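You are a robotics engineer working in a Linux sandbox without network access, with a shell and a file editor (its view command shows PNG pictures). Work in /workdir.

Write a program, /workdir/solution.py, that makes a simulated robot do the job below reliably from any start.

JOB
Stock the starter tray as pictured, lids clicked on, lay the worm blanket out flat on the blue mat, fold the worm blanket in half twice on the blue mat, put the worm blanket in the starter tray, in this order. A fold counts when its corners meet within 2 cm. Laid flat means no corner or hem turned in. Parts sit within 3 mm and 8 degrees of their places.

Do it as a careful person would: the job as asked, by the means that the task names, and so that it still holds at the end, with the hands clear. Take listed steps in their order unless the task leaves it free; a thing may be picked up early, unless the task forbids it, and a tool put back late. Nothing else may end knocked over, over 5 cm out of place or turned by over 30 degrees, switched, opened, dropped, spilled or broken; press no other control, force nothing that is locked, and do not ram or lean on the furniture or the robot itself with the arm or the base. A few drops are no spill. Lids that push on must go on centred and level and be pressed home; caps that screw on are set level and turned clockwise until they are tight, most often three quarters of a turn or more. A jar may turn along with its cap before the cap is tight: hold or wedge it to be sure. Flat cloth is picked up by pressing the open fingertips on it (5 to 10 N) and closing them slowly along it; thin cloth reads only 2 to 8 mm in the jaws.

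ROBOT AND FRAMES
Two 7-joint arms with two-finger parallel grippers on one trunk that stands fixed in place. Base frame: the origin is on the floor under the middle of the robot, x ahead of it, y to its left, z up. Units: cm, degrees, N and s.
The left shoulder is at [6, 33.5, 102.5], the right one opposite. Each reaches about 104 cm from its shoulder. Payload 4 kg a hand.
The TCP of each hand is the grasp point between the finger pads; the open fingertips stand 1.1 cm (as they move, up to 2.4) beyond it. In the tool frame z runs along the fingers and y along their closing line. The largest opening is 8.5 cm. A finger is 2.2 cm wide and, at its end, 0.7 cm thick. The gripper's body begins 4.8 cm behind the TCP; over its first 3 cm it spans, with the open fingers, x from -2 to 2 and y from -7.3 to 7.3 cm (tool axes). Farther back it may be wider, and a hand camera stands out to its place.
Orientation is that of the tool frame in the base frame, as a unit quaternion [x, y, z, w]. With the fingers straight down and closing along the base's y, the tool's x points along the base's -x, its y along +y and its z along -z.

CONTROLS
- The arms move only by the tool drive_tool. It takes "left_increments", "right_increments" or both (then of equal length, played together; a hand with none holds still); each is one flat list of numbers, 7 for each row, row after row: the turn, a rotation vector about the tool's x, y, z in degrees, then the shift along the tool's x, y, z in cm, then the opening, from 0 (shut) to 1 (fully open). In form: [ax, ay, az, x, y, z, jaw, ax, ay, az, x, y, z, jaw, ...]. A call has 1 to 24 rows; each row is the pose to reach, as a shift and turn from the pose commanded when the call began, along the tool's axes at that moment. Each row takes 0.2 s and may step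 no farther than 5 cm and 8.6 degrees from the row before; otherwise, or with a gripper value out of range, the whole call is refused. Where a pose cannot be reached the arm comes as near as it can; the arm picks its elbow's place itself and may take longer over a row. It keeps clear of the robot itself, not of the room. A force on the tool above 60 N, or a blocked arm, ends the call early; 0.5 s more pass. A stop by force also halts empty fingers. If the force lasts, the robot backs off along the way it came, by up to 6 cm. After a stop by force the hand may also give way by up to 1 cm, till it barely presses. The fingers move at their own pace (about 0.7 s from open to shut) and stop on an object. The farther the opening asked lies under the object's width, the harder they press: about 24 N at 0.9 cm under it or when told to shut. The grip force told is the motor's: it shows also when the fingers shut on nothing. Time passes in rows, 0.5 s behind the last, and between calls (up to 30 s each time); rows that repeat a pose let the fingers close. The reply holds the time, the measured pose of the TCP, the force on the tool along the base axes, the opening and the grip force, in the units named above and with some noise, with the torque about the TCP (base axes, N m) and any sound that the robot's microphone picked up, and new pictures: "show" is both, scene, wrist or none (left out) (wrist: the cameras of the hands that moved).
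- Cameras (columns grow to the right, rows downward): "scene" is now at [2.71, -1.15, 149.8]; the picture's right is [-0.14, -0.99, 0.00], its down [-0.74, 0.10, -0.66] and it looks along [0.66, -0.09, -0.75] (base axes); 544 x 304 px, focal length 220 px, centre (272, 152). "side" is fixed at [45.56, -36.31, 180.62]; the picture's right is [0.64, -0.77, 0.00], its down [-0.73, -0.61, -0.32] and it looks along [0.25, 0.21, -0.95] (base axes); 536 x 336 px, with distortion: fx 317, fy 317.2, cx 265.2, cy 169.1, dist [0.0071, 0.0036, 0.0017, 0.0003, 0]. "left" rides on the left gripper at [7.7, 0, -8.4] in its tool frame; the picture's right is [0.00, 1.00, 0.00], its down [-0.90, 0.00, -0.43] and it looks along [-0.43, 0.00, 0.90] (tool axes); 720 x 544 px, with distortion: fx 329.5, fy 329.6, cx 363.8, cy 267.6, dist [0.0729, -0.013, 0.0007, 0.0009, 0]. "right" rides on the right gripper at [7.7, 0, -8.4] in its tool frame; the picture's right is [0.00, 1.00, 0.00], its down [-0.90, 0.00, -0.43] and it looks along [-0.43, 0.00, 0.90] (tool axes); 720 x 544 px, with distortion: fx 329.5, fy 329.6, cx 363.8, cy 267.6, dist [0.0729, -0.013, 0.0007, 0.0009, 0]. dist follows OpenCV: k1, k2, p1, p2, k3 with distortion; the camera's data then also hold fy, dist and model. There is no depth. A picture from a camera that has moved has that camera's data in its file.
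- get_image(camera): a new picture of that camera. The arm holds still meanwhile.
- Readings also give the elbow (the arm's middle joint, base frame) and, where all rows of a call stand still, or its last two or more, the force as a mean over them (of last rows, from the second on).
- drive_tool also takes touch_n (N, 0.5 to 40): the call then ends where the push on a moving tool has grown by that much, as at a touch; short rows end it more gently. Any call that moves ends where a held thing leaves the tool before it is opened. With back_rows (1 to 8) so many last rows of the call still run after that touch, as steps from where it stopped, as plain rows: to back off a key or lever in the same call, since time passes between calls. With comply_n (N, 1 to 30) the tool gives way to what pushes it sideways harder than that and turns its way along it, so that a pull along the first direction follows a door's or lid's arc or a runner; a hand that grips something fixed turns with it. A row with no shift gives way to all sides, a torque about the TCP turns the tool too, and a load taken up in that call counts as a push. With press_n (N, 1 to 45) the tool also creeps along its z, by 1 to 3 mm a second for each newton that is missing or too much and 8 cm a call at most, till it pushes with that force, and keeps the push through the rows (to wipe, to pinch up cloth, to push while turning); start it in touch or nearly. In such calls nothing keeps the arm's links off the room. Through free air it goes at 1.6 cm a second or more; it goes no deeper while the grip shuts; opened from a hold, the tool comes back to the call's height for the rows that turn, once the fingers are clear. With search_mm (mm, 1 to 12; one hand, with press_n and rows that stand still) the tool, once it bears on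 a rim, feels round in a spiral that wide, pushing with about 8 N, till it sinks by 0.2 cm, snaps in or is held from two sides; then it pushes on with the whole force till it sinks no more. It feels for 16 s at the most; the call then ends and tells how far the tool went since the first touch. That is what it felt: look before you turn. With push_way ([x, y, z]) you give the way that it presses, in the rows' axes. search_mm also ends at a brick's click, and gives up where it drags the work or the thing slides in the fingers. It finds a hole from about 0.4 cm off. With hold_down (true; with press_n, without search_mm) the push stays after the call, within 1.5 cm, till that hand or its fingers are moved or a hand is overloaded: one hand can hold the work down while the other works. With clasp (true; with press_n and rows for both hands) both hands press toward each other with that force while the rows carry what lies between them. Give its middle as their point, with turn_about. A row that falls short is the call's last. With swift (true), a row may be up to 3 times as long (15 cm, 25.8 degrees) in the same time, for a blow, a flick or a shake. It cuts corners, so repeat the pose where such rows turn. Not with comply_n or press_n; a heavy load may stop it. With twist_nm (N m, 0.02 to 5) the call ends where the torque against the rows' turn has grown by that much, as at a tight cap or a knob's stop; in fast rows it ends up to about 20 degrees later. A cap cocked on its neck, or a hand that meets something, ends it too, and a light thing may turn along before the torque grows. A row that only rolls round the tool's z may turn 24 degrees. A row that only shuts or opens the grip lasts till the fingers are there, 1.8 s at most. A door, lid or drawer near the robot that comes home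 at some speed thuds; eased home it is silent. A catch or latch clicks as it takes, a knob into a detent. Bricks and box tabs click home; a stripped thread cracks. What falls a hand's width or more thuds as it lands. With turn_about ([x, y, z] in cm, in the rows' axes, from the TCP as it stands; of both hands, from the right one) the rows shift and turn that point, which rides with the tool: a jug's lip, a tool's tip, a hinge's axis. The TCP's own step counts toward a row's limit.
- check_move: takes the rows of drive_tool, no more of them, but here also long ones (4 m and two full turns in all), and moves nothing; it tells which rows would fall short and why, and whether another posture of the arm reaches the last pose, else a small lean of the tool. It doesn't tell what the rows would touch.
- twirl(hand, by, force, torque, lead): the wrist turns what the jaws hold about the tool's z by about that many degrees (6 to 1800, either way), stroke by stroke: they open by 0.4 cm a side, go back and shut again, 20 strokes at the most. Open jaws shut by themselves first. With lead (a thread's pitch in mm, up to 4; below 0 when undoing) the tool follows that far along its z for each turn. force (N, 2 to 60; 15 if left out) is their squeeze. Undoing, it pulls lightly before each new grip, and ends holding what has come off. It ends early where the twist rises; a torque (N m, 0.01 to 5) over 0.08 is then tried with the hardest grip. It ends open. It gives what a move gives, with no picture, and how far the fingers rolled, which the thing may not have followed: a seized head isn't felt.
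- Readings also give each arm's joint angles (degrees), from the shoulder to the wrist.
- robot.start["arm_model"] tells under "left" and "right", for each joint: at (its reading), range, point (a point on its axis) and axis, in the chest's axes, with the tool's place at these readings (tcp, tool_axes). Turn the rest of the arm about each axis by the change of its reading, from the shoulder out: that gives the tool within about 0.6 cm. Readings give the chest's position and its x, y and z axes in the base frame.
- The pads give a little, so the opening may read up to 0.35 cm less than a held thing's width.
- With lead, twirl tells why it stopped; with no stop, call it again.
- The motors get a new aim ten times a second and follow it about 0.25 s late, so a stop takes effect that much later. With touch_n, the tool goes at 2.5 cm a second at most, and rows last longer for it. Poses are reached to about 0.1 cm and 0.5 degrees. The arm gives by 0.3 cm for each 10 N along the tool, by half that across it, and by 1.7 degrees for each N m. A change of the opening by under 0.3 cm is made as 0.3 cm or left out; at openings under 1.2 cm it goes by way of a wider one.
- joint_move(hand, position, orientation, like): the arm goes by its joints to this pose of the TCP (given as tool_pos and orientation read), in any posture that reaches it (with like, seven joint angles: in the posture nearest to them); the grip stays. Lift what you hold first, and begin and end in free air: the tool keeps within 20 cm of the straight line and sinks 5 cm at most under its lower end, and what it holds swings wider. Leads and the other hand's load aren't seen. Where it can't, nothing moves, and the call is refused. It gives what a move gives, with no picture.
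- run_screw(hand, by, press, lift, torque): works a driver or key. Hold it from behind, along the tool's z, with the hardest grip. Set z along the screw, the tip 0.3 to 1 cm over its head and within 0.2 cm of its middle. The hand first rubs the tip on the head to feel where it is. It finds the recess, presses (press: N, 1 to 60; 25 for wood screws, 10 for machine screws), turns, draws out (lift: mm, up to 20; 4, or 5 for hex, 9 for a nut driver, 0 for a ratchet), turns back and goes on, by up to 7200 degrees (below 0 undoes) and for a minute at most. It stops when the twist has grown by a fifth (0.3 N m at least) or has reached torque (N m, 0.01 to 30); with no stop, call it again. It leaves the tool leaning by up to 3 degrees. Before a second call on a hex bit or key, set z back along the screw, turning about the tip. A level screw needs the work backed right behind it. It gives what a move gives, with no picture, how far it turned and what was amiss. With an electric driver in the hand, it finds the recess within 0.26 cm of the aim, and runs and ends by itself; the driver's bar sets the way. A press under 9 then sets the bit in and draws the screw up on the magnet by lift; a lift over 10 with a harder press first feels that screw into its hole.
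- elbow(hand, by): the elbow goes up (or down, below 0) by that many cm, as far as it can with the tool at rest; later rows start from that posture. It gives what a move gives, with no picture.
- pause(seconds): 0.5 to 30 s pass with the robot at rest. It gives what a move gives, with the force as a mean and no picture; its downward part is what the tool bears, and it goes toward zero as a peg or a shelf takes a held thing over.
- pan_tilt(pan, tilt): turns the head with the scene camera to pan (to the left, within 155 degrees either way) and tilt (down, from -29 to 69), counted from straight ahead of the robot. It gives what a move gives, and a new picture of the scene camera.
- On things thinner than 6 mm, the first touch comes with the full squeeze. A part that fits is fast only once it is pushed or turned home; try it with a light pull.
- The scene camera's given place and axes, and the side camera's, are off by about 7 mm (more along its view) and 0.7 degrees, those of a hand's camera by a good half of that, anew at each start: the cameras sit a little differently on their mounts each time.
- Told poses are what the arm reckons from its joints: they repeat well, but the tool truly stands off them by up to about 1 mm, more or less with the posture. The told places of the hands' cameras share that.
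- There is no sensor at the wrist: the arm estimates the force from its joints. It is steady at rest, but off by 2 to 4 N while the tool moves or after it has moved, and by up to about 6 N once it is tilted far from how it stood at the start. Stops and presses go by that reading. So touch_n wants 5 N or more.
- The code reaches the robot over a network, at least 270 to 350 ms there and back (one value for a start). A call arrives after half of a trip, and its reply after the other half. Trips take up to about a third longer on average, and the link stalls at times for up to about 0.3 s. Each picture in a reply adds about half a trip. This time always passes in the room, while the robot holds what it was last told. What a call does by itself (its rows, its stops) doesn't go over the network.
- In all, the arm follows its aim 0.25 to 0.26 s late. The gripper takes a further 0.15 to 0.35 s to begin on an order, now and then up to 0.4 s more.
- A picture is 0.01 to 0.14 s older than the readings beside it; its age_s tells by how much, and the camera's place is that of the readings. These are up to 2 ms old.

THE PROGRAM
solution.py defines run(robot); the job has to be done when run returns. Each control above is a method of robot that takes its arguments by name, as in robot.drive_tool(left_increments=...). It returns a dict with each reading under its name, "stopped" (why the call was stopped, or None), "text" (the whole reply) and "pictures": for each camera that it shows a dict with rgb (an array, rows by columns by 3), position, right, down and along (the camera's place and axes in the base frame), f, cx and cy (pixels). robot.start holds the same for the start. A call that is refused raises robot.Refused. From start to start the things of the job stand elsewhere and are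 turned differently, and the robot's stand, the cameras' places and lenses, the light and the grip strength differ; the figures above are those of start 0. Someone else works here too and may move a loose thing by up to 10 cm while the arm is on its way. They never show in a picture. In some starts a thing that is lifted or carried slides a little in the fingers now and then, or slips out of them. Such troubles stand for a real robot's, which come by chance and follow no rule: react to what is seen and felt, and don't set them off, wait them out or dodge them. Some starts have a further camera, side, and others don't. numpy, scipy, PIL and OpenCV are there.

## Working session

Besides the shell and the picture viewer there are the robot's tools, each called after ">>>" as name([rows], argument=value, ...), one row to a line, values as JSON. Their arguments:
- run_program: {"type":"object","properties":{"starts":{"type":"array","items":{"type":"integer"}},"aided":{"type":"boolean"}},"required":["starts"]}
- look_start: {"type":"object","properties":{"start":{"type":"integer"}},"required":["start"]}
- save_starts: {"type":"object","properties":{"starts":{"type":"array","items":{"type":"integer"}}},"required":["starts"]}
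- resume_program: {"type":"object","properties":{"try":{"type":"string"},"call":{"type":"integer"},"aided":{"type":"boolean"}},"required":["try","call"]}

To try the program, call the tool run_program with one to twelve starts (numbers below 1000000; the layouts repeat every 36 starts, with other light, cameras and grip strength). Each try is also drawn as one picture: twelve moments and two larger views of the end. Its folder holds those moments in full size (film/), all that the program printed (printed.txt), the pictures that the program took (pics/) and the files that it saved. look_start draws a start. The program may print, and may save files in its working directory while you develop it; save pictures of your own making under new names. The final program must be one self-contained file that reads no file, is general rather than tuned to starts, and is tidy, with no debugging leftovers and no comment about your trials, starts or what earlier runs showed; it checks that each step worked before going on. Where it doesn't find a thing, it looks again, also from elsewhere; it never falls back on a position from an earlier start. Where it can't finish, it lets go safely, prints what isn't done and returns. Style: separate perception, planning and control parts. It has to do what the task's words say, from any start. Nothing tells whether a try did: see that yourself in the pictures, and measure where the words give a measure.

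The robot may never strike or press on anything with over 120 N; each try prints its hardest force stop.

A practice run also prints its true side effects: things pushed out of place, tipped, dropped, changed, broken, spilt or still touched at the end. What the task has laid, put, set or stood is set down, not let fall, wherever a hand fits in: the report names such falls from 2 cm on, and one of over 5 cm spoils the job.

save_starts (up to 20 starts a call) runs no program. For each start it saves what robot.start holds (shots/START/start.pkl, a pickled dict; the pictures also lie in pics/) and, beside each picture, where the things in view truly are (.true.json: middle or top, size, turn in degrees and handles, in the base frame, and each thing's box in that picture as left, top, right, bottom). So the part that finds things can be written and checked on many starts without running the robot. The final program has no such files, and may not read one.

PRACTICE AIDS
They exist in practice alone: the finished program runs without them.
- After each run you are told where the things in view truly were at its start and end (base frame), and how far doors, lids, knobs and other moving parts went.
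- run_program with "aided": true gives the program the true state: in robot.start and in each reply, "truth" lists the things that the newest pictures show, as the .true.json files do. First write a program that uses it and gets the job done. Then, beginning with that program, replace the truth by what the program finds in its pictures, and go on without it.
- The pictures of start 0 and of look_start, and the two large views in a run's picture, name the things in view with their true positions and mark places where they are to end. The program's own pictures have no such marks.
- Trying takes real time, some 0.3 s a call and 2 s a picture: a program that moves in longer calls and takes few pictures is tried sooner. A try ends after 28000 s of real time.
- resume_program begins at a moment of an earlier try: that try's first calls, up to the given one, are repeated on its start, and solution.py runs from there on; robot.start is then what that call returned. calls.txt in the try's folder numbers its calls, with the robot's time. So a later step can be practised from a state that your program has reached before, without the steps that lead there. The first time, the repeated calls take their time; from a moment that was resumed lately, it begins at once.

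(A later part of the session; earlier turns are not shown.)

```bash
cd /workdir && cat src/40_plan.py src/50_control.py
```

```text
# ======================================================================== planning: the arms

SHOULDER = {"left": np.array([6, 33.5, 102.5]), "right": np.array([6, -33.5, 102.5])}
WRIST_BACK = 31.0       # from the TCP to the middle of the wrist
EASY_REACH = 70.0       # from the shoulder to the middle of the wrist
FULL_OPEN = 8.5
TIP = 2.4               # shut fingertips beyond the TCP
REST = {"left": (52, 32, 104), "right": (52, -22, 104)}
REST_JOINTS = [0, 15, 0, 95, 0, 55, 0]


def hand_axes(yaw, pitch):
    """Tool axes with the fingers down, leaning by pitch toward the heading yaw, the camera on that side."""
    return Rotation.from_euler("ZYX", [yaw, -pitch, 180], degrees=True).as_matrix()


def tip_length(opening):
    """How far the fingertips stand beyond the TCP."""
    return np.interp(opening, [0, 2, 4, 5, 6, 7, 8.5], [2.4, 2.38, 2.2, 2.03, 1.82, 1.55, 1.1])


def radial(hand, p):
    return heading(np.asarray(p)[:2] - SHOULDER[hand][:2])


def stretch(hand, tcp, axes):
    return dist(tcp - WRIST_BACK * axes[:, 2], SHOULDER[hand])


def least_pitch(hand, tcp, yaw, at_least):
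    """The most upright lean at this heading with which the hand reaches tcp easily."""
    for pitch in range(at_least, 61):
        if stretch(hand, tcp, hand_axes(yaw, pitch)) <= EASY_REACH:
            break
    return pitch


def clearance(tcp, axes, opening, obstacles):
    """Room between the hand, with its linkage and camera, and obstacles given as (foot, radius, height)."""
    sections = ((0, 0.7, 1.1), (1.5, 1.1, 1.1), (3, 1.5, 1.3), (4.5, 2.4, 1.4), (6, 3.2, 1.8), (7.5, 3.4, 2.0))
    fingers = [(x, side * y, tip_length(opening) - back) for back, thick, half in sections for x in (-half, 0, half)
               for y in (opening / 2, opening / 2 + thick) for side in (1, -1)]
    body = list(product((-3.8, 3.8), (-3, 0, 3), range(-9, -20, -3))) + list(product((6, 9), (-5, 0, 5), [-7]))
    hull = tcp + np.array(fingers + body)[:, None] @ axes.T
    feet, radii, heights = map(np.array, zip(*obstacles))
    return np.maximum(dist(hull[..., :2], feet[:, :2]) - radii, hull[..., 2] - feet[:, 2] - heights).min()


# ======================================================================== planning: the kit

TIPPED = (-20, 70)      # the hand's pitch before and after a quarter turn


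@dataclass
class Grip:
    yaw: float
    pitch: float
    offset: np.ndarray      # TCP from the part's foot, for yaw 0
    opening: float

    @property
    def axes(self):
        return hand_axes(self.yaw, self.pitch)

    def tcp(self, foot):
        return foot + turn(UP, self.yaw) @ self.offset


def posts(rings, table):
    """The tray's walls as a row of thin obstacles."""
    corners = tray_corners(rings)
    return [(xyz(p, table), 0.2, TRAY_WALL)
            for a, b in zip(corners, np.roll(corners, 1, axis=0)) for p in np.linspace(a, b, 30)]


def seat_height(colour, level):
    """Height of a seated part's foot over its ring's; level 0 is the container, level 1 its lid."""
    return level * (KIT[colour][0].height - LID_DEPTH)


def plan_grip(shape, foot, ring, obstacles):
    """A grip that keeps clear of the obstacles and still reaches the ring with the part upright."""
    pitch = least_pitch("right", ring + 15 * UP, 0, 15)
    lowest = {JAR: 2.9, BOTTLE: 3.9}.get(shape, 0.3)
    tips = np.array([0.25, 0, lowest + 1.1 * np.sin(np.radians(pitch))])
    offset = tips - tip_length(2 * shape.radius) * hand_axes(0, pitch)[:, 2]
    opening = 2 * shape.radius + 1.4

    def merit(grip):
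        room = min(clearance(grip.tcp(foot), grip.axes, opening, obstacles), 1.2)
        too_far = max(stretch("right", grip.tcp(foot) + 8 * UP, grip.axes) - EASY_REACH, 0)
        return room - too_far - 0.003 * abs(grip.yaw - radial("right", foot))

    return max((Grip(yaw, pitch, offset, opening) for yaw in range(-90, 101, 5)), key=merit)


def carry_height(a, b, obstacles):
    """Height at which a foot carried from a to b passes over the obstacles."""
    path = np.linspace(a[:2], b[:2], 40)
    tops = [p[2] + h for p, r, h in obstacles if dist(path, p[:2]).min() < r + 4.0]
    return max(tops + [a[2], b[2]]) + 1.2



def paired_grips(part, pitches, lying_after):
    """One hold on the part at two pitches, with the fingertips clear of the ground at both; they count from its middle."""
    tips = tip_length(2 * part.shape.radius)
    middles = grid(np.arange(-1.5, 1.5, 0.1), np.arange(-1, 1, 0.1)).reshape(-1, 2) @ np.eye(3)[::2] + tips * UP
    cost = dist(middles, (tips - 1) * UP)
    for pitch, lying in zip(pitches, (part.lying, lying_after)):
        lowest = (tips * UP - middles) @ hand_axes(0, pitch)[2] - 1.1 * abs(np.sin(np.radians(pitch)))
        cost += 20 * np.maximum(0.3 - part.half_height(lying) - lowest, 0)
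    return [Grip(0, pitch, -hand_axes(0, pitch) @ middles[cost.argmin()], 2 * part.shape.radius + 1.4)
            for pitch in pitches]


def plan_righting(part, spots, obstacles):
    """Ways to bring a fallen part nearer to standing, the best first, each as (grip, other grip, new middle).

    A quarter turn of the hand raises what points ahead, and lays ahead what points down. Where there
    is no room for that, the part is first carried to a free spot.
    """
    def strain(grip, middle):
        tcp, off = grip.tcp(middle), abs(wrap(grip.yaw - radial("right", middle)))
        room = clearance(tcp, grip.axes, grip.opening, obstacles)
        beyond = max(abs(stretch("right", tcp, grip.axes) - 52) - (EASY_REACH - 52), 0)
        return 15 * max(0.3 - room, 0) - min(room, 2) + 5 * beyond + 0.01 * off + max(off - 105, 0)

    def aimed(grip, yaw, at):
        return replace(grip, yaw=radial("right", at) + wrap(yaw - radial("right", at)))

    plans = []
    for yaw in heading(part.top) + np.array([0, 180]) if part.lying else range(-90, 120, 30):
        backward = part.lying and part.top[:2] @ way(yaw) < 0
        pitch = least_pitch("right", part.middle + 8 * UP, yaw, 0)
        for pitches, lying in [((pitch, pitch), part.lying)] + [(TIPPED, not part.lying)] * (not backward):
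            first, second = paired_grips(part, pitches, lying)
            first = aimed(first, yaw, part.middle)
            after = replace(part, top=UP * (not lying))
            onward = paired_grips(after, TIPPED, not lying)[:not (part.lying and not lying)]
            cost = strain(first, part.middle) + 8 * (pitches != TIPPED)
            for spot, aside in product(spots, (-90, -45, 0, 45, 90)):
                middle = spot + part.half_height(lying) * UP
                last = aimed(second, radial("right", spot) + aside, spot)
                strains = [strain(last, middle)] + [strain(replace(grip, yaw=last.yaw + 180 * backward), middle)
                                                    for grip in onward]
                plans.append((cost + max(strains) + 0.02 * dist(middle, part.middle), first, last, middle))
    return [plan[1:] for plan in sorted(plans, key=lambda plan: plan[0]) if plan[0] < 20]
# ======================================================================== control

MOST_ROWS = 24          # in one call


class Trouble(Exception):
    """A step did not go as planned; it may be tried again."""


def rows_between(starts, goals, step, least_rows, most_turn=7.5):
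    """Evenly spaced rows, each with a pose for every hand, from starts up to goals."""
    shifts = {hand: np.subtract(goals[hand][0], starts[hand][0]) for hand in goals}
    spins = {hand: Rotation.from_matrix(starts[hand][1].T @ goals[hand][1]).as_rotvec(degrees=True) for hand in goals}
    count = int(np.ceil(max(least_rows, *(np.linalg.norm(shift) / step for shift in shifts.values()),
                            *(np.linalg.norm(spin) / most_turn for spin in spins.values()))))
    return [{hand: (p + t * shifts[hand], axes @ Rotation.from_rotvec(t * spins[hand], degrees=True).as_matrix(),
                    jaw + t * (goals[hand][2] - jaw)) for hand, (p, axes, jaw) in starts.items()}
            for t in np.arange(1, count + 1) / count]


class Arms:
    """Straight-line moves and pictures. A pose is (TCP, tool axes, opening in cm); None keeps a value."""

    def __init__(self, robot):
        self.robot = robot
        self.state = robot.start
        self.jaw = {hand: min(FULL_OPEN, self.width(hand)) for hand in HANDS}
        self.mount = {hand: np.zeros(6) for hand in HANDS}
        self.cast = {}
        self.snaps = 0

    def tcp(self, hand):
        return np.array(self.state[hand + "_tool_pos"], float)

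    def axes(self, hand):
        return Rotation.from_quat(self.state[hand + "_orientation"]).as_matrix()

    def toe(self, hand):
        return self.tcp(hand) + self.axes(hand) @ TOE

    def yaw(self, hand):
        return heading(self.axes(hand)[:, 1]) + 90

    def width(self, hand):
        return self.state[hand + "_gripper_width"]

    def look(self, hand, close=False):
        """A close look may show nothing white, so it takes the colour cast of the camera's first picture."""
        picture = self.robot.get_image(camera=hand)["pictures"][hand]
        view = View(picture, self.mount[hand], self.cast.get(hand) if close else None)
        self.cast.setdefault(hand, view.cast)
        return view

    def unwind(self, hand):
        """Go to the resting pose by the joints, into the posture that all other moves start from."""
        orientation = Rotation.from_matrix(hand_axes(0, 15)).as_quat()
        self.state = self.robot.joint_move(hand=hand, position=list(REST[hand]), orientation=orientation.tolist(),
                                           like=REST_JOINTS)

    def rest(self, *hands):
        away = [hand for hand in hands if dist(self.tcp(hand), REST[hand]) > 0.5 or self.jaw[hand] < FULL_OPEN]
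        if away:
            self.move({hand: [(REST[hand], hand_axes(0, 15), FULL_OPEN)] for hand in away})

    def go(self, hand, tcp=None, axes=None, jaw=None, **options):
        return self.move({hand: [(tcp, axes, jaw)]}, **options)

    def move(self, paths, step=4.5, least_rows=1, hold=0, **options):
        """Take each hand through its poses, all in step. Returns why a guarded move stopped, or None."""
        rows = [self._poses(paths)]
        for goals in zip(*paths.values()):
            goals = {hand: [old if new is None else new for old, new in zip(rows[-1][hand], goal)]
                     for hand, goal in zip(paths, goals)}
            rows += rows_between(rows[-1], goals, step, least_rows)
        rows = rows[1:] + rows[-1:] * hold
        while rows:
            rows = rows_between(self._poses(paths), rows[0], 4.9, 1, 8.4) + rows[1:]
            stopped = self._drive(rows[:MOST_ROWS], options)
            if stopped:
                return stopped
            rows = rows[MOST_ROWS:]
        return None

    def can_move(self, paths):
        """Whether the hands would reach all these poses."""
        rows = [dict(zip(paths, poses)) for poses in zip(*paths.values())]
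        try:
            return "fall short" not in self.robot.check_move(**self._increments(rows))["text"]
        except self.robot.Refused:
            return False

    def grip(self, hands, jaw, **options):
        return self.move({hand: [(None, None, jaw)] for hand in hands}, **options)

    def shift(self, shifts, jaw=None, **options):
        return self.move({hand: [(self.tcp(hand) + shift, None, jaw)] for hand, shift in shifts.items()}, **options)

    def rise(self, hands, by, **options):
        return self.shift({hand: by * UP for hand in hands}, **options)

    def slide(self, shifts, force, jaw=None, **options):
        """Push straight down with that force, whatever the lean of the hands, while they shift over the surface."""
        down = unit(sum(self.axes(hand).T @ -UP for hand in shifts))
        return self.shift({hand: xyz(shift, 0) for hand, shift in shifts.items()}, jaw,
                          press_n=force, push_way=down.tolist(), **options)

    def press_down(self, hands, force, rows, **options):
        return self.slide({hand: (0, 0) for hand in hands}, force, least_rows=rows, **options)

    def _poses(self, hands):
        return {hand: (self.tcp(hand), self.axes(hand), self.jaw[hand]) for hand in hands}

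    def _increments(self, rows):
        return {hand + "_increments": [
            float(v) for p, axes, jaw in (row[hand] for row in rows)
            for v in (*Rotation.from_matrix(self.axes(hand).T @ axes).as_rotvec(degrees=True),
                      *(self.axes(hand).T @ (p - self.tcp(hand))), np.clip(jaw / FULL_OPEN, 0, 1))]
            for hand in rows[0]}

    def _drive(self, rows, options):
        try:
            self.state = self.robot.drive_tool(**self._increments(rows), **options)
        except self.robot.Refused as refusal:
            raise Trouble(f"a move was refused: {refusal}") from refusal
        self.jaw.update({hand: pose[2] for hand, pose in rows[-1].items()})
        self.snaps += "heard: snap" in self.state["text"]
        stopped = self.state["stopped"]
        if stopped and any(word in stopped for word in ("left the tool", "passed its limit", "blocked")):
            raise Trouble(stopped.split(";")[0])
        return stopped
```

```bash
cd /workdir && cat src/60_stock.py src/25_fallen.py
```

```text
# ======================================================================== the job: stocking the tray

TABLE_NEAR = 74.0                   # about; the true height is measured
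WORK_AREA = (49, 92, -52, 30)       # x0, x1, y0, y1 of the table top within the right hand's reach


def attempt(step, tries, recover=lambda: None):
    """Run a step until it goes through without trouble."""
    for left in reversed(range(tries)):
        try:
            return step()
        except Trouble as trouble:
            print("trouble:", trouble)
            recover()
            if not left:
                raise


class Stocker:
    """Puts the containers in their rings and the lids on them, with the right hand."""

    TRAY_VIEWS = (((66, -28, 104), 0, 20), ((66, -40, 100), 0, 25), ((66, -10, 104), 20, 25))
    CONTAINER_VIEWS = (((68, -28, 97), 0, 0), ((65, -38, 98), -30, 0), ((64, -8, 98), 30, 8),
                       ((46, -25, 100), 0, 28), ((50, -2, 100), 30, 30), ((62, -30, 104), 0, 40))
    LID_VIEWS = (((56, -28, 100), 0, 20), ((58, -6, 102), 20, 25), ((70, -30, 102), 0, 25)) + CONTAINER_VIEWS

    def __init__(self, arms):
        self.arms = arms
        self.table = TABLE_NEAR
        self.rings = {}
        self.filled = {colour: 0 for colour in KIT}     # parts in place at each ring
        self.tried = set()

    def view_from(self, tcp, yaw, pitch, jaw=None):
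        self.arms.go("right", tcp, hand_axes(yaw, pitch), jaw)
        return self.arms.look("right")

    def find_tray(self):
        """Find the rings, and by them the table's height and the seat of the right camera."""
        for spot in self.TRAY_VIEWS:
            views = [self.view_from(*spot, FULL_OPEN)]
            rings = find_rings(views[0], self.table + TRAY_FLOOR, WORK_AREA)
            if rings is None:
                continue
            middle = np.mean(list(rings.values()), axis=0)
            for shift, yaw, pitch in (((-2, 1, 15), 0, 20), ((-5, -4, 15), 55, 20), ((-5, 5, 15), -55, 25), ((-5, 3, 19), 0, 42)):
                views.append(self.view_from(middle + shift, yaw, pitch))
            seated = seat_camera(views, rings)
            if seated:
                self.arms.mount["right"], self.rings = seated
                self.table = self.rings["red"][2] - TRAY_FLOOR
                return
        raise Trouble("the tray's rings were not found")

    def follow_tray(self):
        """Find the tray again, by its rings and by what stands in them."""
        for spot in self.TRAY_VIEWS:
            view, seen = self.view_from(*spot, FULL_OPEN), {}
            for colour, ring in self.rings.items():
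                level = self.filled[colour] - 1
                shape, up = (KIT[colour][level], seat_height(colour, level)) if level >= 0 else (RING, 0)
                foot, score = sweep(view, shape, colour, ring[2] + up, np.repeat(ring[:2], 2) + [-11, 11, -11, 11])
                if score > 0.15:
                    seen[colour] = foot - up * UP
            rings = refit(self.rings, seen)
            if rings:
                self.rings = rings
                return
        raise Trouble("the tray was not found again")

    def seated_parts(self):
        return [(ring, 2.0, KIT[colour][0].height + 0.6) for colour, ring in self.rings.items() if self.filled[colour]]

    def floor(self, places):
        """Height of what a loose part rests on at these places."""
        middle, along, inward = tray_frame(self.rings)
        inside = (np.abs((places - middle - 13.3 * inward) @ np.array([along, inward]).T) < (10.75, 16.5)).all(axis=-1)
        return self.table + TRAY_FLOOR * inside

    def find_parts(self, colour, level):
        """Foot of the wanted loose part, and the other loose parts of its kind as obstacles."""
        loose = [c for c in KIT if self.filled[c] == level]
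        found = {}
        for count, spot in enumerate(self.LID_VIEWS if level else self.CONTAINER_VIEWS):
            view = self.view_from(*spot, FULL_OPEN)
            for c in loose:
                foot, score = sweep(view, KIT[c][level], c, self.table, WORK_AREA)
                if score > max((0.33, 0.5)[level], found.get(c, (None, 0))[1]):
                    found[c] = foot, score
            if colour in found and (len(found) == len(loose) or count >= 3):
                others = [(found[c][0], KIT[c][level].radius, KIT[c][level].height) for c in found if c != colour]
                return xyz(found[colour][0], self.floor(found[colour][0][:2])), others
        raise Trouble(f"the {colour} {KIT[colour][level].name} was not found")

    def survey_loose(self, colour, level):
        """The part however it lies, or None; also the free spots near the table's front, and the obstacles."""
        views = [self.view_from(*spot, FULL_OPEN) for spot in self.LID_VIEWS[:6]]
        parts = {}
        for view, c, k in product(views, KIT, (0, 1)):
            if k >= self.filled[c] and ((c, k) not in parts or parts[c, k].score < 0.75):
                part = sweep_part(view, KIT[c][k], c, self.floor, WORK_AREA)
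                if part and part.score > (parts[c, k].score if (c, k) in parts else 0.4):
                    parts[c, k] = part
        wanted = parts.pop((colour, level), None)
        places = grid(np.arange(WORK_AREA[0], 68.0), np.arange(WORK_AREA[2], 20.0))
        table, mat, blanket = bare_ground(views, places, self.table)
        obstacles = ([part.obstacle() for part in parts.values()] + self.seated_parts() + posts(self.rings, self.table)
                     + [(xyz(p, self.table), 1, 7) for p in places[blanket & (self.floor(places) == self.table)][::2]])
        bare = table | mat & (colour != "blue" or not level)
        spots = xyz(places[::2, ::2][binary_erosion(bare, np.ones((7, 7)))[::2, ::2]], self.table)
        return wanted, [spot for spot in spots if all(dist(spot[:2], p[:2]) > r + 4 for p, r, _ in obstacles)], obstacles

    def study(self, colour, part):
        """Look at the part from close by, from above and toward either end."""
        along = part.top if part.lying else np.array([0, 1, 0])
        return study_part([self.view_from(part.middle + [-4, 0, 10] + 7 * k * along, 0, 25) for k in (0, 1, -1)],
                          colour, part, self.floor)

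    def shift_part(self, part, first, last, middle):
        """Take the part by the first grip and set it down at middle by the last one."""
        arms, high = self.arms, self.table + 16
        start, end = first.tcp(part.middle), last.tcp(middle)
        arms.move({"right": [(xyz(start, high), first.axes, first.opening), (start + 2 * UP, None, None)]})
        arms.go("right", start, step=0.5, touch_n=8)
        arms.go("right", jaw=2 * part.shape.radius - 1.1, hold=2)
        self.check_held(part.shape)
        arms.move({"right": [(xyz(start, high), None, None),
                             (xyz((start + end) / 2, high), hand_axes((first.yaw + last.yaw) / 2, 20), None),
                             (xyz(end, high), last.axes, None), (end + 1.5 * UP, None, None)]}, step=2.5, hold=1)
        arms.go("right", end - 0.3 * UP, step=0.3, touch_n=6)
        arms.go("right", jaw=last.opening, least_rows=3, hold=3)
        arms.move({"right": [(xyz(end, high), None, None), (xyz(end, high + 8), hand_axes(0, 15), None)]}, step=3)
        arms.unwind("right")

    def stand_up(self, colour, level):
        """Put a part that has fallen over back on its foot."""
        part, spots, obstacles = self.survey_loose(colour, level)
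        for _ in range(5):
            part = part and self.study(colour, part)
            if part is None or part.top[2] > 0.5:
                return
            plans = (plan for plan in plan_righting(part, spots, obstacles)[:12] if self.arms.can_move({"right": [
                (grip.tcp(at), grip.axes, grip.opening) for grip, at in zip(plan, (part.middle, plan[2]))]}))
            first, last, middle = next(plans, (None, None, None))
            if first is None:
                raise Trouble(f"the {colour} {part.shape.name} has fallen where the fingers cannot take it")
            self.shift_part(part, first, last, middle)
            part, spots = replace(part, middle=middle, top=last.axes @ first.axes.T @ part.top), spots + [
                xyz(middle, self.table)]

    def take(self, colour, level):
        """Grip the part. Returns the grip, the part's foot and the obstacles about it."""
        arms, shape = self.arms, KIT[colour][level]
        foot, others = self.find_parts(colour, level)
        obstacles = others + self.seated_parts() + posts(self.rings, self.table)
        grip = plan_grip(shape, foot, self.rings[colour], obstacles)
        hover = grip.tcp(foot) + max(shape.height - grip.offset[2] + 4.0, 4.0) * UP
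        arms.move({"right": [(xyz(hover, self.table + 16), grip.axes, grip.opening), (hover, None, None)]})
        foot, seen = pin_down(arms.look("right"), shape, foot)
        if seen < 0.45:
            raise Trouble(f"the {colour} {shape.name} is no longer where it was seen")
        arms.go("right", xyz(grip.tcp(foot), hover[2]))
        if arms.go("right", grip.tcp(foot), step=0.5, touch_n=8):
            if arms.tcp("right")[2] > grip.tcp(foot)[2] + 0.5:
                raise Trouble("the fingers met something on their way down")
            arms.rise(["right"], 0.5)
        arms.go("right", jaw=2 * shape.radius - 1.1, hold=2)
        self.check_held(shape)
        held, seen = pin_down(arms.look("right"), shape, foot, 0.4)
        return grip, held if seen > 0.35 else foot, obstacles

    def holds(self, shape):
        return abs(self.arms.width("right") - 2 * shape.radius + 0.1) < 0.4

    def check_held(self, shape):
        if not self.holds(shape):
            raise Trouble(f"the {shape.name} is not in the fingers")

    def sight_seat(self, view, colour, level):
        """Foot of the empty ring, or of the container in it; the tray may have shifted."""
        shape = (RING, KIT[colour][0])[level]
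        guess = self.rings[colour]
        if not level:
            guess, score = best_of(lambda p: match(view, RING, colour, p), box(guess, (2, 2, 0), 0.15))
        foot, seen = pin_down(view, shape, guess, (0.2, 1.0)[level])
        if seen < 0.45 or (not level and score < 0.3):
            return None
        self.rings = {c: ring + foot - self.rings[colour] for c, ring in self.rings.items()}
        return foot

    def bring(self, colour, level):
        """Bring one part to its place and leave it there; failing that, set it back."""
        arms, shape = self.arms, KIT[colour][level]
        grip, foot, obstacles = self.take(colour, level)
        in_hand = arms.axes("right").T @ (foot - arms.tcp("right"))
        upright = turn(UP, -grip.yaw) @ arms.axes("right")
        seat_up, rim_up = seat_height(colour, level), (RING.height, LID_DEPTH)[level]
        seat = self.rings[colour] + seat_up * UP
        high = carry_height(foot, seat + [-4, 0, 0], obstacles + [(seat, 2.0, rim_up + 1)])
        try:
            for _ in range(4):
                arms.rise(["right"], high - (arms.tcp("right") + arms.axes("right") @ in_hand)[2], step=2.5)
                arms.go("right", xyz(self.rings[colour] + [-4, 0, 0], high) - upright @ in_hand, upright, step=2.5)
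                self.check_held(shape)
                view = arms.look("right")
                base = self.sight_seat(view, colour, level)
                held = sag(view, shape, arms.tcp("right") + arms.axes("right") @ in_hand)
                in_hand = arms.axes("right").T @ (held - arms.tcp("right"))
                if base is not None and self.seat_part(base + seat_up * UP - upright @ in_hand, rim_up, level):
                    return self.let_go(shape)
            raise Trouble(f"the {colour} {shape.name} would not go home")
        except Trouble:
            if self.holds(shape):
                self.set_back(grip, foot, high, in_hand)
            raise

    def seat_part(self, home, rim_up, level):
        """Lower the held part till the TCP is at home; a lid is also pressed on. Tells whether it got there."""
        arms, snaps = self.arms, self.arms.snaps

        def short():
            return arms.tcp("right")[2] - home[2]

        arms.move({"right": [(xyz(home, arms.tcp("right")[2]), None, None), (home + (rim_up + 0.7) * UP, None, None)]},
                  step=2.5, hold=1)
        arms.go("right", home - 0.7 * UP, step=0.4, touch_n=7)
        if short() > 0.45:
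            arms.press_down(["right"], 8, 4)
        if short() > 0.55:
            arms.press_down(["right"], 10, 3, search_mm=4)
        if level and short() < 0.7:
            arms.press_down(["right"], 24, 6)
            arms.press_down(["right"], 2, 6)
        return short() < 0.55 or arms.snaps > snaps

    def let_go(self, shape):
        self.arms.go("right", jaw=2 * shape.radius + 1.0, hold=2)
        self.arms.rise(["right"], 7, step=2)

    def set_back(self, grip, foot, high, in_hand):
        """Put the held part down where it came from."""
        arms = self.arms
        down = foot - grip.axes @ in_hand
        over = down + (high - foot[2]) * UP
        arms.move({"right": [(xyz(arms.tcp("right"), over[2]), None, None), (over, grip.axes, None),
                             (down + 1.5 * UP, None, None)]}, step=2.5)
        arms.go("right", down - 0.3 * UP, step=0.4, touch_n=6)
        arms.go("right", jaw=grip.opening, hold=2)

    def seen_in_place(self, colour, level):
        """Look from the side whether the part stands at its place."""
        shape, place = KIT[colour][level], self.rings[colour] + seat_height(colour, level) * UP
        height = max(place[2] + shape.height + 5.5, self.table + 13)
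        for shift, yaw in (((-4, 9), -20), ((-12, 3), 0)):
            view = self.view_from(xyz(place[:2] + shift, height), yaw, 25, FULL_OPEN)
            foot, seen = pin_down(view, shape, place)
            if seen > 0.4 and dist(foot, place) < 0.9 and paint_score(view, shape, colour, foot) > 0.25:
                self.rings[colour] = xyz(foot, self.rings[colour][2])
                return True
        return False

    def click_lid(self, colour):
        """Push a lid that lies on its container home with the shut fingertips."""
        arms, snaps = self.arms, self.arms.snaps
        top = self.rings[colour] + (seat_height(colour, 1) + KIT[colour][1].height) * UP
        arms.move({"right": [toe_pose("right", top + up * UP, 0, 10, 0) for up in (7, 1.2)]}, step=2.5, hold=2)
        arms.press_down(["right"], 32, 12)
        arms.press_down(["right"], 4, 6)
        proud = arms.toe("right")[2] - top[2]
        arms.rise(["right"], 6)
        if arms.snaps == snaps and proud > 0.15:
            raise Trouble(f"the {colour} lid did not click on")

    def install(self, colour, level):
        snaps, tried = self.arms.snaps, (colour, level) in self.tried
        self.tried.add((colour, level))
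        if tried:
            self.follow_tray()
        if not (tried and self.seen_in_place(colour, level)):
            if tried:
                self.stand_up(colour, level)
            self.bring(colour, level)
            if not self.seen_in_place(colour, level):
                raise Trouble(f"the {colour} {KIT[colour][level].name} is not seen in its place")
        if level and self.arms.snaps == snaps:
            self.click_lid(colour)
        self.filled[colour] = level + 1

    def back_off(self):
        """After trouble: open the fingers and lift the hand clear."""
        self.arms.go("right", jaw=max(self.arms.jaw["right"], self.arms.width("right") + 1.0), hold=2)
        self.arms.go("right", xyz(self.arms.tcp("right"), max(self.arms.tcp("right")[2], self.table + 16)), step=3)

    def stock(self):
        attempt(self.find_tray, 2, self.back_off)
        for level in (0, 1):
            for colour in sorted(KIT, key=lambda c: -self.rings[c][0]):
                attempt(lambda: self.install(colour, level), 6, self.back_off)

# ======================================================================== perception: parts that have fallen over


@dataclass
class Part:
    """A loose part as it lies; top is the way from its foot to its top."""
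    shape: Shape
    middle: np.ndarray
    top: np.ndarray
    score: float

    @property
    def lying(self):
        return abs(self.top[2]) < 0.5

    def half_height(self, lying):
        return self.shape.radius if lying else self.shape.height / 2

    def obstacle(self):
        half = self.half_height(self.lying)
        return self.middle - half * UP, max(self.shape.radius, self.lying * self.shape.height / 2), 2 * half


def lying_match(view, shape, colour, middles, angle):
    """How well the picture agrees with the shape on its side, with its top toward the heading angle."""
    top = xyz(way(angle), 0)
    axes = np.array([UP, np.cross(top, UP), top]).T
    feet = (middles - shape.height / 2 * top)[:, None]
    spokes, tangents = CIRCLE[::2] @ axes.T, TANGENT[::2] @ axes.T
    sight = unit(view.place - middles)[:, None]
    beside, double = unit(np.cross(top, sight)), np.full((len(middles), 1), 2)
    circles = [(shape.radius, 0, -top), (*shape.rims[0], top)] + [(r, z, 0 * top) for r, z in shape.bands if z > 1]
    edges = [(feet + r * spokes + z * top, tangents, ((sight * spokes).sum(axis=-1) > 0.2) | (sight @ face > 0.1))
             for r, z, face in circles]
    edges += [(feet + side * (r0 + t * (r1 - r0)) * beside + (z0 + t * (z1 - z0)) * top, top, double)
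              for r0, z0, r1, z1, _ in shape.faces if z1 > z0 for t in (0.1, 0.5, 0.9) for side in (1, -1)]
    hit = total = 0
    for points, along, weight in edges:
        uv = view.project(points)
        contrast = view.contrast(uv, unit((view.project(points + 0.05 * along) - uv)[..., ::-1] * [1, -1]))
        hit, total = hit + (contrast / (contrast + 0.06) * weight).sum(axis=-1), total + weight.sum(axis=-1)
    return paint_score(view, shape, colour, feet[:, 0], axes) * hit / total


def best_lying(views, shape, colour, options):
    """The best of (middles, heading of the top) as a part, or None."""
    def part(middles, angle):
        scores = np.mean([lying_match(view, shape, colour, middles, angle) for view in views], axis=0)
        return Part(shape, middles[scores.argmax()], xyz(way(angle), 0), scores.max())

    return max((part(*option) for option in options if len(option[0])), key=lambda part: part.score, default=None)


def sweep_lying(views, shape, colour, floor, region):
    """Best match anywhere in region for a shape on its side, or None; floor gives the height under places."""
    def painted(points):
        nearest = points + shape.radius * unit(views[0].place - points)
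        return views[0].sample(views[0].paint(colour), views[0].project(nearest)) > 0.4

    places = grid(np.arange(*region[:2], 0.35), np.arange(*region[2:], 0.35)).reshape(-1, 2)
    labels = np.c_[places, floor(places) + shape.radius]
    labels, options = labels[painted(labels)], []
    to_middle = next(shape.height - z0 - z1 for _, z0, _, z1, paint in shape.faces if paint is None) / 2
    for angle in range(0, 360, 20):
        top = xyz(way(angle), 0)
        ending = ~(painted(labels + 1.6 * top) & painted(labels - 1.6 * top))
        options.append((labels[ending] + to_middle * top, angle))
    part = best_lying(views, shape, colour, options)
    for reach, step, spin in ((0.4, 0.2, 8), (0.16, 0.08, 2.5)) if part else ():
        angles = heading(part.top) + spin * np.arange(-2, 3)
        part = best_lying(views, shape, colour, [(box(part.middle, (reach, reach, 0), step), a) for a in angles])
    return part


def sweep_part(view, shape, colour, floor, region):
    """Best match anywhere in region for a shape that stands or lies, or None."""
    z = float(floor(view.place[:2]))
    foot, score = sweep(view, shape, colour, z, region)
    parts = [Part(shape, foot + shape.height / 2 * UP, UP, score + 0.1)] if score else []
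    parts += [sweep_lying([view], shape, colour, floor, region)] if score < 0.7 else []
    return max(filter(None, parts), key=lambda part: part.score, default=None)


def ribbing(view, jar):
    """How uneven the shade is toward the top of a lying jar; its neck is ribbed and its foot is plain."""
    facing = unit(np.cross(jar.top, np.cross(view.place - jar.middle, jar.top)))
    spokes = np.array([turn(jar.top, angle) @ facing for angle in range(-30, 31, 10)])
    lines = jar.middle + 1.7 * spokes[:, None] + np.arange(1.4, 2.3, 0.05)[:, None] * jar.top
    return view.sample(view.grey, view.project(lines)).mean(axis=0).std()


def shows_inside(view, shape, foot):
    """Whether a lid or cap lies open side up: then it is darker inside its rim than on it."""
    rim, inside = (view.sample(view.grey, view.project(foot + (shape.radius - inset) * CIRCLE + shape.rims[0][1] * UP))
                   for inset in (0.2, 0.55))
    return np.mean(rim - inside) > 0.2


def study_part(views, colour, part, floor):
    """How the part really lies, from close views of it; None if they don't show it."""
    shape, region = part.shape, np.repeat(part.middle[:2], 2) + [-3, 3, -3, 3]
    lying = sweep_lying(views, shape, colour, floor, region)
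    foot, _ = sweep(views[0], shape, colour, float(floor(part.middle[:2])), region)
    if foot is not None:
        foot = pin_down(views[0], shape, foot, 0.3)[0]
        score = np.mean([match(view, shape, colour, foot) for view in views])
        if score > max(0.3, lying.score - 0.05 if lying else 0):
            flipped = shape in (LID, CAP) and shows_inside(views[0], shape, foot)
            return Part(shape, foot + shape.height / 2 * UP, -UP if flipped else UP, score)
    if lying is None or lying.score < 0.35:
        return None
    ways = [lying, replace(lying, top=-lying.top)]
    if shape is JAR:
        return max(ways, key=lambda jar: sum(ribbing(view, jar) for view in views))
    return lying if shape is BOTTLE else max(ways, key=lambda lid: lid.top[:2] @ way(radial("right", lid.middle)))


def bare_ground(views, places, z):
    """At which places some view shows the bare table, the bare mat, and the blanket."""
    def shown(test):
        return np.any([view.sample(test(view).astype(float), view.project(xyz(places, z))) > 0.5 for view in views], 0)

    table, mat = shown(lambda view: view.paint("white") * (view.hsv[..., 2] > 0.4)), shown(lambda view: view.paint("blue"))
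    return table, mat, shown(lambda view: view.paint("brown")) & ~table & ~mat
```

```bash
cd /workdir && cat src/30_cloth.py; cat /tmp/ed.py; cat dev/build.sh; cat /tmp/a.py
```

```text
# ======================================================================== perception: mat and blanket

CELL = 0.1                  # of the charts, which show the table from straight above
MAT_THICK = 0.2
LONG, SHORT = 37.2, 27.2    # the blanket's hems
FLAT, HALVED, QUARTERED = (SHORT, LONG), (27.3, 18.5), (13.9, 18.5)     # its depth and width, step by step


@dataclass
class Mat:
    centre: np.ndarray
    half: np.ndarray        # half its depth and half its width
    angle: float
    z: float

    @property
    def axes(self):
        return np.array([way(self.angle), square(way(self.angle))])

    def at(self, ahead, left):
        return self.centre + np.array([ahead, left]) @ self.axes

    def local(self, p):
        """How far ahead of the middle and to the left of it p lies."""
        return (p[..., :2] - self.centre) @ self.axes.T

    def margin(self, p):
        """How far inside the mat's border p lies."""
        return (self.half - np.abs(self.local(p))).min(axis=-1)

    def border(self):
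        """Points along the straight parts of the border, and the outward ways there."""
        runs = np.linspace(-0.88, 0.88, 30)
        sides = [(s, t, s, 0) for s in (1, -1) for t in runs] + [(t, s, 0, s) for s in (1, -1) for t in runs]
        sides = np.array(sides)
        return xyz(self.centre + (sides[:, :2] * self.half) @ self.axes, self.z), xyz(sides[:, 2:] @ self.axes, 0)


def chart_places(low, high):
    return grid(np.arange(low[0], high[0], CELL), np.arange(low[1], high[1], CELL))


def patches(mask, places, thinnest=3):
    """Outlines of the patches of a chart, the largest first; thinnest is in cells."""
    mask = cv2.morphologyEx(mask.astype(np.uint8), cv2.MORPH_OPEN, np.ones((thinnest, thinnest)))
    contours = sorted(cv2.findContours(mask, cv2.RETR_EXTERNAL, cv2.CHAIN_APPROX_NONE)[0], key=cv2.contourArea)
    return [places[c[:, 0, 1], c[:, 0, 0]] for c in reversed(contours)]


def area(polygon):
    """Positive for a polygon that runs counterclockwise."""
    return cross2(polygon, np.roll(polygon, -1, axis=0)).sum() / 2


def find_mat(view, z, region):
    places = chart_places(region[::2], region[1::2])
    blue = view.sample(view.paint("blue"), view.project(xyz(places, z))) > 0.5
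    large = [patch for patch in patches(blue, places) if abs(area(patch)) > 60]
    if not large:
        return None
    centre, size, angle = cv2.minAreaRect(np.concatenate(large).astype(np.float32))
    if min(size) < SHORT or max(size) < LONG:
        return None
    size = size if abs(wrap(angle, 180)) <= 45 else size[::-1]
    return Mat(np.array(centre), np.array(size) / 2, wrap(angle, 90), z)


def seat_on_mat(mat, seated, unseated):
    """From the mat's border as a seated camera and another one see it: the exact mat, and the other's seat."""
    def unpack(x):
        for view in unseated:
            view.remount(x[:6])
        return Mat(x[6:8], x[8:10], x[10], mat.z)

    def marks_of(view, points, outward, span):
        uv = view.project(points)
        normals = unit(view.project(points + 0.1 * outward) - uv)
        pixels, strength = view.edges(uv, normals, span)
        inside, outside = (pixels + s * 3 * normals for s in (-1, 1))
        good = ((strength > 0.04) & (view.sample(view.paint("blue"), inside) > 0.5)
                & (view.sample(view.paint("white"), outside) > 0.5) & (view.sample(view.hsv[..., 2], outside) > 0.45))
        return view, good, pixels[good], normals[good]

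    def residuals(x):
        points = unpack(x).border()[0]
        return np.concatenate([((view.project(points[good]) - pixels) * normals).sum(axis=-1)
                               for view, good, pixels, normals in marks] + [2 * x[:6]])

    x = np.r_[np.zeros(6), mat.centre, mat.half, mat.angle]
    for span in (12, 4):
        marks = [marks_of(view, *unpack(x).border(), span) for view in seated + unseated]
        fit = least_squares(residuals, x, loss="soft_l1", f_scale=0.5)
        x = fit.x
    if min(good.sum() for _, good, _, _ in marks) < 25 or np.median(np.abs(fit.fun)) > 0.6:
        return None
    return unpack(x), x[:6]


def warmth(view, places, z):
    """How much redder than blue the picture is at these places; greenish things count as cold."""
    red, green, blue = np.moveaxis(view.sample(view.rgb, view.project(xyz(places, z))) + 0.01, -1, 0)
    return cv2.GaussianBlur(np.log(red / blue), (0, 0), 0.8) * (red > 0.98 * green)


class BlanketFinder:
    """Finds the blanket by its warm colour. The tray is of a like colour and is looked into apart."""

    def __init__(self, mat, rings):
        self.mat = mat
        self.rings = rings

    def chart(self, view, places):
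        """At which of the places the blanket lies; the blue mat allows a lower threshold."""
        z = self.mat.z + 0.3
        foot = tray_corners(self.rings)
        rim = xyz(foot, z + TRAY_WALL) - view.place
        hidden = ConvexHull(np.concatenate([foot, (view.place + rim * (z - view.place[2]) / rim[:, 2:])[:, :2]]))
        clear = (places @ hidden.equations[:, :2].T + hidden.equations[:, 2] > 0.5).any(axis=-1)
        return clear & (warmth(view, places, z) > np.where(self.mat.margin(places) > 0.3, 0.14, 0.3))

    def outline(self, view):
        """The outline on and about the mat, or None."""
        mat = self.mat
        places = chart_places(mat.centre - mat.half - (3, 12), mat.centre + mat.half + (3, 8))
        found = patches(self.chart(view, places), places)
        return Outline(found[0], view, mat.z + 0.3) if found and abs(area(found[0])) > 40 else None

    def packet(self, view):
        """The outline in the tray's big bay, or None."""
        middle, along, inward = tray_frame(self.rings)
        places = middle + chart_places((-9.8, 4.0), (9.8, 28.8)) @ [along, inward]
        warm = np.clip(200 * warmth(view, places, self.mat.z + 0.8), 0, 255).astype(np.uint8)
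        mask = cv2.threshold(warm, 0, 1, cv2.THRESH_OTSU)[1] > 0
        found = patches(binary_fill_holes(mask), places, 15)
        distinct = found and not mask.all() and np.median(warm[mask]) - np.median(warm[~mask]) > 45
        return Outline(found[0], view, self.mat.z + 0.8) if distinct and abs(area(found[0])) > 60 else None

    def edge(self, view, place, inward):
        """Where the edge near place really is, looking along inward; None if there is none."""
        depths = np.arange(2.5, -2.5, -0.02)
        lines = place + grid(depths, np.linspace(-1, 1, 21)) @ [inward, square(inward)]
        end = int(np.median(self.chart(view, lines).argmin(axis=0)))
        return place + depths[end] * inward if end else None

    def tip(self, view, place, inward):
        """The outermost point near place, or else the edge there; None if there is neither."""
        places = chart_places(place - 4, place + 4)
        for ring in patches(self.chart(view, places), places)[:1]:
            out = (place - ring) @ inward - 0.25 * np.abs(cross2(ring - place, inward))
            tip = ring[out > out.max() - 0.2].mean(axis=0) - 0.1 * inward
            if dist(tip, place) < 2.2:
                return tip
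        return self.edge(view, place, inward)

    def corner(self, view, place, inward, sideways):
        """Where the two edges near place really meet, looking along inward and sideways; None if they don't."""
        first, second = self.edge(view, place + 2.2 * sideways, inward), self.edge(view, place + 2 * inward, sideways)
        if first is None or second is None:
            return None
        return place + (first - place) @ inward * inward + (second - place) @ sideways * sideways

    def breadth(self, view, place, inward):
        """From end to end along the edge at place, a little inside it."""
        runs = np.arange(5, 17, CELL)
        lines = [place + grid(np.arange(2.5, 4, CELL), side * runs) @ [inward, square(inward)] for side in (1, -1)]
        return sum(runs[np.argmin(self.chart(view, line).mean(axis=0) > 0.5)] for line in lines)


@dataclass
class Corner:
    place: np.ndarray
    inward: np.ndarray      # halfway between its two edges
    flaw: float             # 0 for a sharp right angle with straight edges
    index: int              # along the outline


class Outline:
    """The blanket from above, as a view shows it at height z: points running counterclockwise, one CELL apart."""

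    def __init__(self, contour, view, z):
        self.view, self.z = view, z
        ring = cv2.approxPolyDP(contour.astype(np.float32), 0.9 * CELL, True)[:, 0].astype(float)
        ring = ring if area(ring) > 0 else ring[::-1]
        ring = np.concatenate([ring, ring[:1]])
        run = np.r_[0, np.cumsum(dist(ring[1:], ring[:-1]))]
        steps = np.arange(0, run[-1], CELL)
        self.points = np.stack([np.interp(steps, run, ring[:, k]) for k in (0, 1)], axis=-1)
        self.centre = self.points.mean(axis=0)
        self.cover = area(self.points) / (LONG * SHORT)
        self._origin = self.points.min(axis=0) - 1
        cells = np.round((self.points - self._origin) / CELL).astype(np.int32)
        filled = cv2.fillPoly(np.zeros(cells.max(axis=0) + 10, np.uint8), [cells[:, ::-1].copy()], 1)
        self._depths = CELL * (distance_transform_edt(filled) - distance_transform_edt(1 - filled) - 0.5)

    def stretch(self, start, stop):
        """The points from one index to another, counterclockwise."""
        count = len(self.points)
        return self.points[np.arange(start, start + (stop - start) % count + 1) % count]

    def corner(self, index):
        place = self.points[index]
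        edges, feet, wobble = [], [], 0
        for part in (self.stretch(index + 8, index + 55), self.stretch(index - 55, index - 8)):
            foot = part.mean(axis=0)
            edge = np.linalg.svd(part - foot, full_matrices=False)[2][0]
            edges.append(edge * np.sign(edge @ (foot - place)))
            feet.append(foot)
            wobble = max(wobble, np.abs(cross2(part - foot, edge)).max())
        inward = unit(square(edges[0]) - square(edges[1]) + edges[0] + edges[1])
        blunt = max(cross2(edges[0], place - feet[0]), 0) + max(cross2(place - feet[1], edges[1]), 0)
        angle = (heading(edges[1]) - heading(edges[0])) % 360
        return Corner(place, inward, abs(angle - 90) / 15 + wobble / 0.25 + blunt / 0.3, index)

    def corners(self):
        """All that sticks out at less than 130 degrees, in order along the outline."""
        back, on = (np.roll(self.points, k, axis=0) - self.points for k in (25, -25))
        angles = np.degrees(np.arctan2(cross2(on, back), (on * back).sum(axis=-1))) % 360
        kept = []
        for index in np.argsort(angles):
            if angles[index] < 130 and all(dist(self.points[index], self.points[k]) > 3 for k in kept):
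                kept.append(index)
        return [self.corner(index) for index in sorted(kept)]

    def outermost(self, angle):
        return self.corner((self.points @ way(angle)).argmax())

    def ends(self):
        """The two points that lie farthest apart, the left one first."""
        hull = ConvexHull(self.points).vertices
        pair = max(combinations(hull, 2), key=lambda pair: dist(*self.points[list(pair)]))
        ends = [replace(self.corner(index), inward=unit(self.centre - self.points[index])) for index in pair]
        return sorted(ends, key=lambda end: -end.place[1])

    def depth(self, places):
        """How far inside the outline the places lie."""
        cells = ((places - self._origin) / CELL).reshape(-1, 2)
        return map_coordinates(self._depths, cells.T, order=1, mode="nearest").reshape(np.shape(places)[:-1])

    def inside(self):
        """Places well inside the outline."""
        places = chart_places(self.points.min(axis=0), self.points.max(axis=0))[::15, ::15].reshape(-1, 2)
        return places[self.depth(places) > 1.5]

    def shade(self, places):
        return self.view.sample(self.view.grey, self.view.project(xyz(places, self.z)))

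    def shade_lines(self, band, border):
        """For each line along a band of places: how much darker it is than either neighbour, on the blanket."""
        shade, inside = self.shade(band), self.depth(band[:, 3:-3]) > border
        return np.array([((beside - shade[:, 3:-3]) * inside).mean(axis=0) for beside in (shade[:, :-6], shade[:, 6:])])

    def shadowed(self, place):
        """Whether something that is turned over casts a shadow on the blanket near place."""
        places = chart_places(place - 1.8, place + 1.8)
        shade = self.shade(places)[self.depth(places) > 0.2]
        return np.percentile(shade, 1) < np.median(shade) - 0.2

    def setback(self, corner, along, inward):
        """How far inside a corner the upper layer's hem passes, by the shadow that it casts along a side."""
        depths = np.arange(-1, 4.5, 0.08)
        band = grid(np.arange(1, 9, CELL), depths)
        bands = [corner + band @ [along + slope * inward, inward] for slope in np.arange(-0.16, 0.17, 0.02)]
        inner = np.array([self.shade_lines(band, 0.6).mean(axis=0) for band in bands])
        outer = np.array([self.shade_lines(band, 0.22).min(axis=0) for band in bands])
        darkness, grain = np.maximum(inner, outer).max(axis=0), np.median(np.abs(inner[:, len(depths) // 2:]))
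        return max(depths[3 + darkness.argmax()] + 0.25, 0) if darkness.max() > 0.008 + 3 * grain else 0.0

    def seam(self, peak, toward):
        """How sharp a line runs over the blanket, some way from a corner and about toward another."""
        band = grid(np.arange(9, 18, CELL), np.arange(-2.2, 2.2, 0.08))
        return max(np.abs(self.shade_lines(peak + band @ [along, square(along)], 0.65).mean(axis=0)).max()
                   for along in way(heading(toward - peak) + np.arange(-20, 20.1, 1.0)).T)

    def long_chords(self):
        return [(a, b) for a, b in permutations(self.corners(), 2) if LONG - 8 < dist(a.place, b.place) < LONG + 2]

    def outer_hems(self):
        """Long hems along the outline, as (corner, corner, doubt)."""
        return [(a, b, self.bulge(a, b)) for a, b in self.long_chords() if self.bulge(a, b) < 4.5]

    def has_whole_hem(self):
        return any(dist(a.place, b.place) + bulge > LONG - 1.9 and max(a.flaw, b.flaw) < 5
                   for a, b, bulge in self.outer_hems())

    def upper_hems(self):
        """Of the blanket doubled along its diagonal: long hems that run over it, in the same form."""
        seams = [(a, b, self.seam(a.place, b.place)) for a, b in self.long_chords() if a.place[0] > b.place[0] + 7]
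        return [(a, b, 0.3 / seam) for a, b, seam in seams if seam > 0.012]

    def bulge(self, a, b):
        """How far the outline strays from the straight line between two corners."""
        return np.abs(cross2(self.stretch(a.index, b.index) - a.place, unit(b.place - a.place))).max()


def stray(off):
    """The cost of points that lie by off outside a line; dents count little."""
    return np.where(off > 0, np.minimum(off, 1.5), np.minimum(-off, 0.35)).sum(axis=-1)


def straight_part(points, facing):
    """The line along which most of a side runs, as (outward way, its reach that way)."""
    ways = way(facing + np.arange(-15, 15.1, 0.25)).T
    reaches = ways @ points[::3].T
    lines = np.percentile(reaches, np.arange(35, 100, 5), axis=1)
    cost = stray(reaches - lines[..., None])
    best = np.unravel_index(cost.argmin(), cost.shape)
    return ways[best[1]], lines[best]


def meeting_points(lines):
    return np.array([np.linalg.solve(*map(np.array, zip(lines[k - 1], lines[k]))) for k in range(4)])


class Sheet:
    """An outline taken as a rectangle that lies about square to the robot.

    Corners count counterclockwise from the far left one, and so do the sides that begin at them.
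    """

    def __init__(self, outline):
        self.outline = outline
        self.angle = wrap(cv2.minAreaRect(outline.points.astype(np.float32))[2], 90)
        self.corners = [replace(outline.outermost(angle), inward=-way(angle))
                        for angle in self.angle + np.arange(45, 360, 90)]
        self.places = np.array([corner.place for corner in self.corners])
        self.sides = [outline.stretch(self.corners[k].index, self.corners[(k + 1) % 4].index) for k in range(4)]
        self.lines = [straight_part(side, self.angle + 90 * k + 90) for k, side in enumerate(self.sides)]
        self.outward = np.array([outward for outward, _ in self.lines])
        self.frame = meeting_points(self.lines)
        self.left, self.near, self.right, self.far = (self.frame + np.roll(self.frame, -1, axis=0)) / 2

    def lengths(self):
        return dist(self.frame, np.roll(self.frame, -1, axis=0))

    def unevenness(self, k):
        """How the shade varies inward from a side; a plain hem is even, a rolled one is not."""
        side = self.sides[k][len(self.sides[k]) // 8:][:len(self.sides[k]) * 3 // 4 + 1]
        return self.outline.shade(side[:, None] - np.arange(0.4, 4, CELL)[:, None] * self.outward[k]).mean(axis=0).std()

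    def whole_lines(self):
        """The sides of the whole flat blanket, set where they share most with the plain hems."""
        trust = 1 / (0.005 + np.array([self.unevenness(k) for k in range(4)]))

        def pair(k, outward):
            span = FLAT[1 - k]
            reaches = self.outline.centre @ outward + span / 2 + np.arange(-6, 6, CELL)[:, None]
            cost = np.average([stray(self.sides[k][::3] @ outward - reaches),
                               stray(reaches - span - self.sides[k + 2][::3] @ outward)], 0, trust[k::2])
            reach = reaches[cost.argmin(), 0]
            return cost.min(), (outward, reach), (-outward, span - reach)

        fits = [[pair(k, way(angle + 90 * k + 90)) for k in (0, 1)] for angle in self.angle + np.arange(-12, 12.1, 0.5)]
        across, ahead = min(fits, key=lambda fit: fit[0][0] + fit[1][0])
        return [across[1], ahead[1], across[2], ahead[2]]

    def notch(self, lines):
        """Where the outline falls short of these sides the most: (place on it, way from the sides to there)."""
        points, notches = self.outline.points, []
        for corner, side, (outward, reach) in zip(meeting_points(lines), self.sides, lines):
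            place = points[dist(points, corner).argmin()]
            notches.append((place, (place - corner) * (self.outline.depth(corner) < 0)))
            depths = np.maximum(reach - side @ outward, 1e-3)
            middle = int(np.average(np.arange(len(side)), weights=depths ** 4))
            notches.append((side[middle], -1.25 * depths[middle] * outward))
        return max(notches, key=lambda notch: np.linalg.norm(notch[1]))

    def slack(self, size):
        """By how much the frame differs from a rectangle of that depth and width."""
        return max(*np.abs(self.lengths() - np.tile(size, 2)), np.ptp(dist(self.frame[:2], self.frame[2:])) / 2)

    def misfit(self, size):
        """By how much the outline does."""
        return max(self.slack(size), *(np.abs((side - corner) @ outward).max()
                                       for side, corner, outward in zip(self.sides, self.frame, self.outward)))
def sub(f,a,b,n=1):
    f='/workdir/'+f; s=open(f).read(); assert s.count(a)>=1,(f,a); open(f,'w').write(s.replace(a,b,n))
def between(f,a,b,new):
    f='/workdir/'+f; s=open(f).read(); i=s.index(a); j=s.index(b,i) if b else len(s); open(f,'w').write(s[:i]+new+s[j:])
C='src/30_cloth.py';P='src/45_plan_cloth.py';B='src/70_blanket.py';K='src/50_control.py';S='src/60_stock.py'
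#!/bin/bash
# dev build: all source parts, the trace, and an experiment
cd /workdir; cat src/*.py dev/trace.py "$@" > solution.py; python -c "import ast;ast.parse(open('solution.py').read())"
exec(open('/workdir/tools/common.py').read())
class A: pass
for r,n0,colour,level in(('030_start39',34,'green',0),('030_start40',14,'blue',0)):
    mat,rings=scene(*r.split('_start'))
    S=[m for m in shots(r) if m['who'].startswith('find_parts') and m['n']>=n0][:6]; it=iter(S)
    st=Stocker(None); st.rings=rings; st.table=rings['red'][2]-0.35; st.view_from=lambda *a:view(next(it))
    t=time.time(); part,spots,obs=st.survey_loose(colour,level); print(part,len(spots),len(obs),time.time()-t)
    print([np.round(o[0][:2],1).tolist()+[o[1]] for o in obs[:7]]); print({k:v['centre'][:2] for k,v in S[0]['T'].items() if k in NAMES}); print(np.array(spots)[:,:2].astype(int).tolist())
    for p in (part,replace(part,top=-part.top),replace(part,top=-UP,shape=LID,middle=xyz(part.middle,74.7)),Part(BOTTLE,np.array([57,-18,75.8]),np.array([1,0,0.]),1),Part(BOTTLE,np.array([57,-18,75.8]),np.array([-1,0,0.]),1),Part(LID,np.array([57,-18,74.7]),-UP,1),Part(CAP,np.array([57,-18,75.25]),np.array([0,1,0.]),1)):
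        if p.top[2]>0.5: continue
        t=time.time(); P=plan_righting(p,spots,obs); print(p.shape.name,p.middle,p.top,len(P),'%.1fs'%(time.time()-t),P[:1])
```

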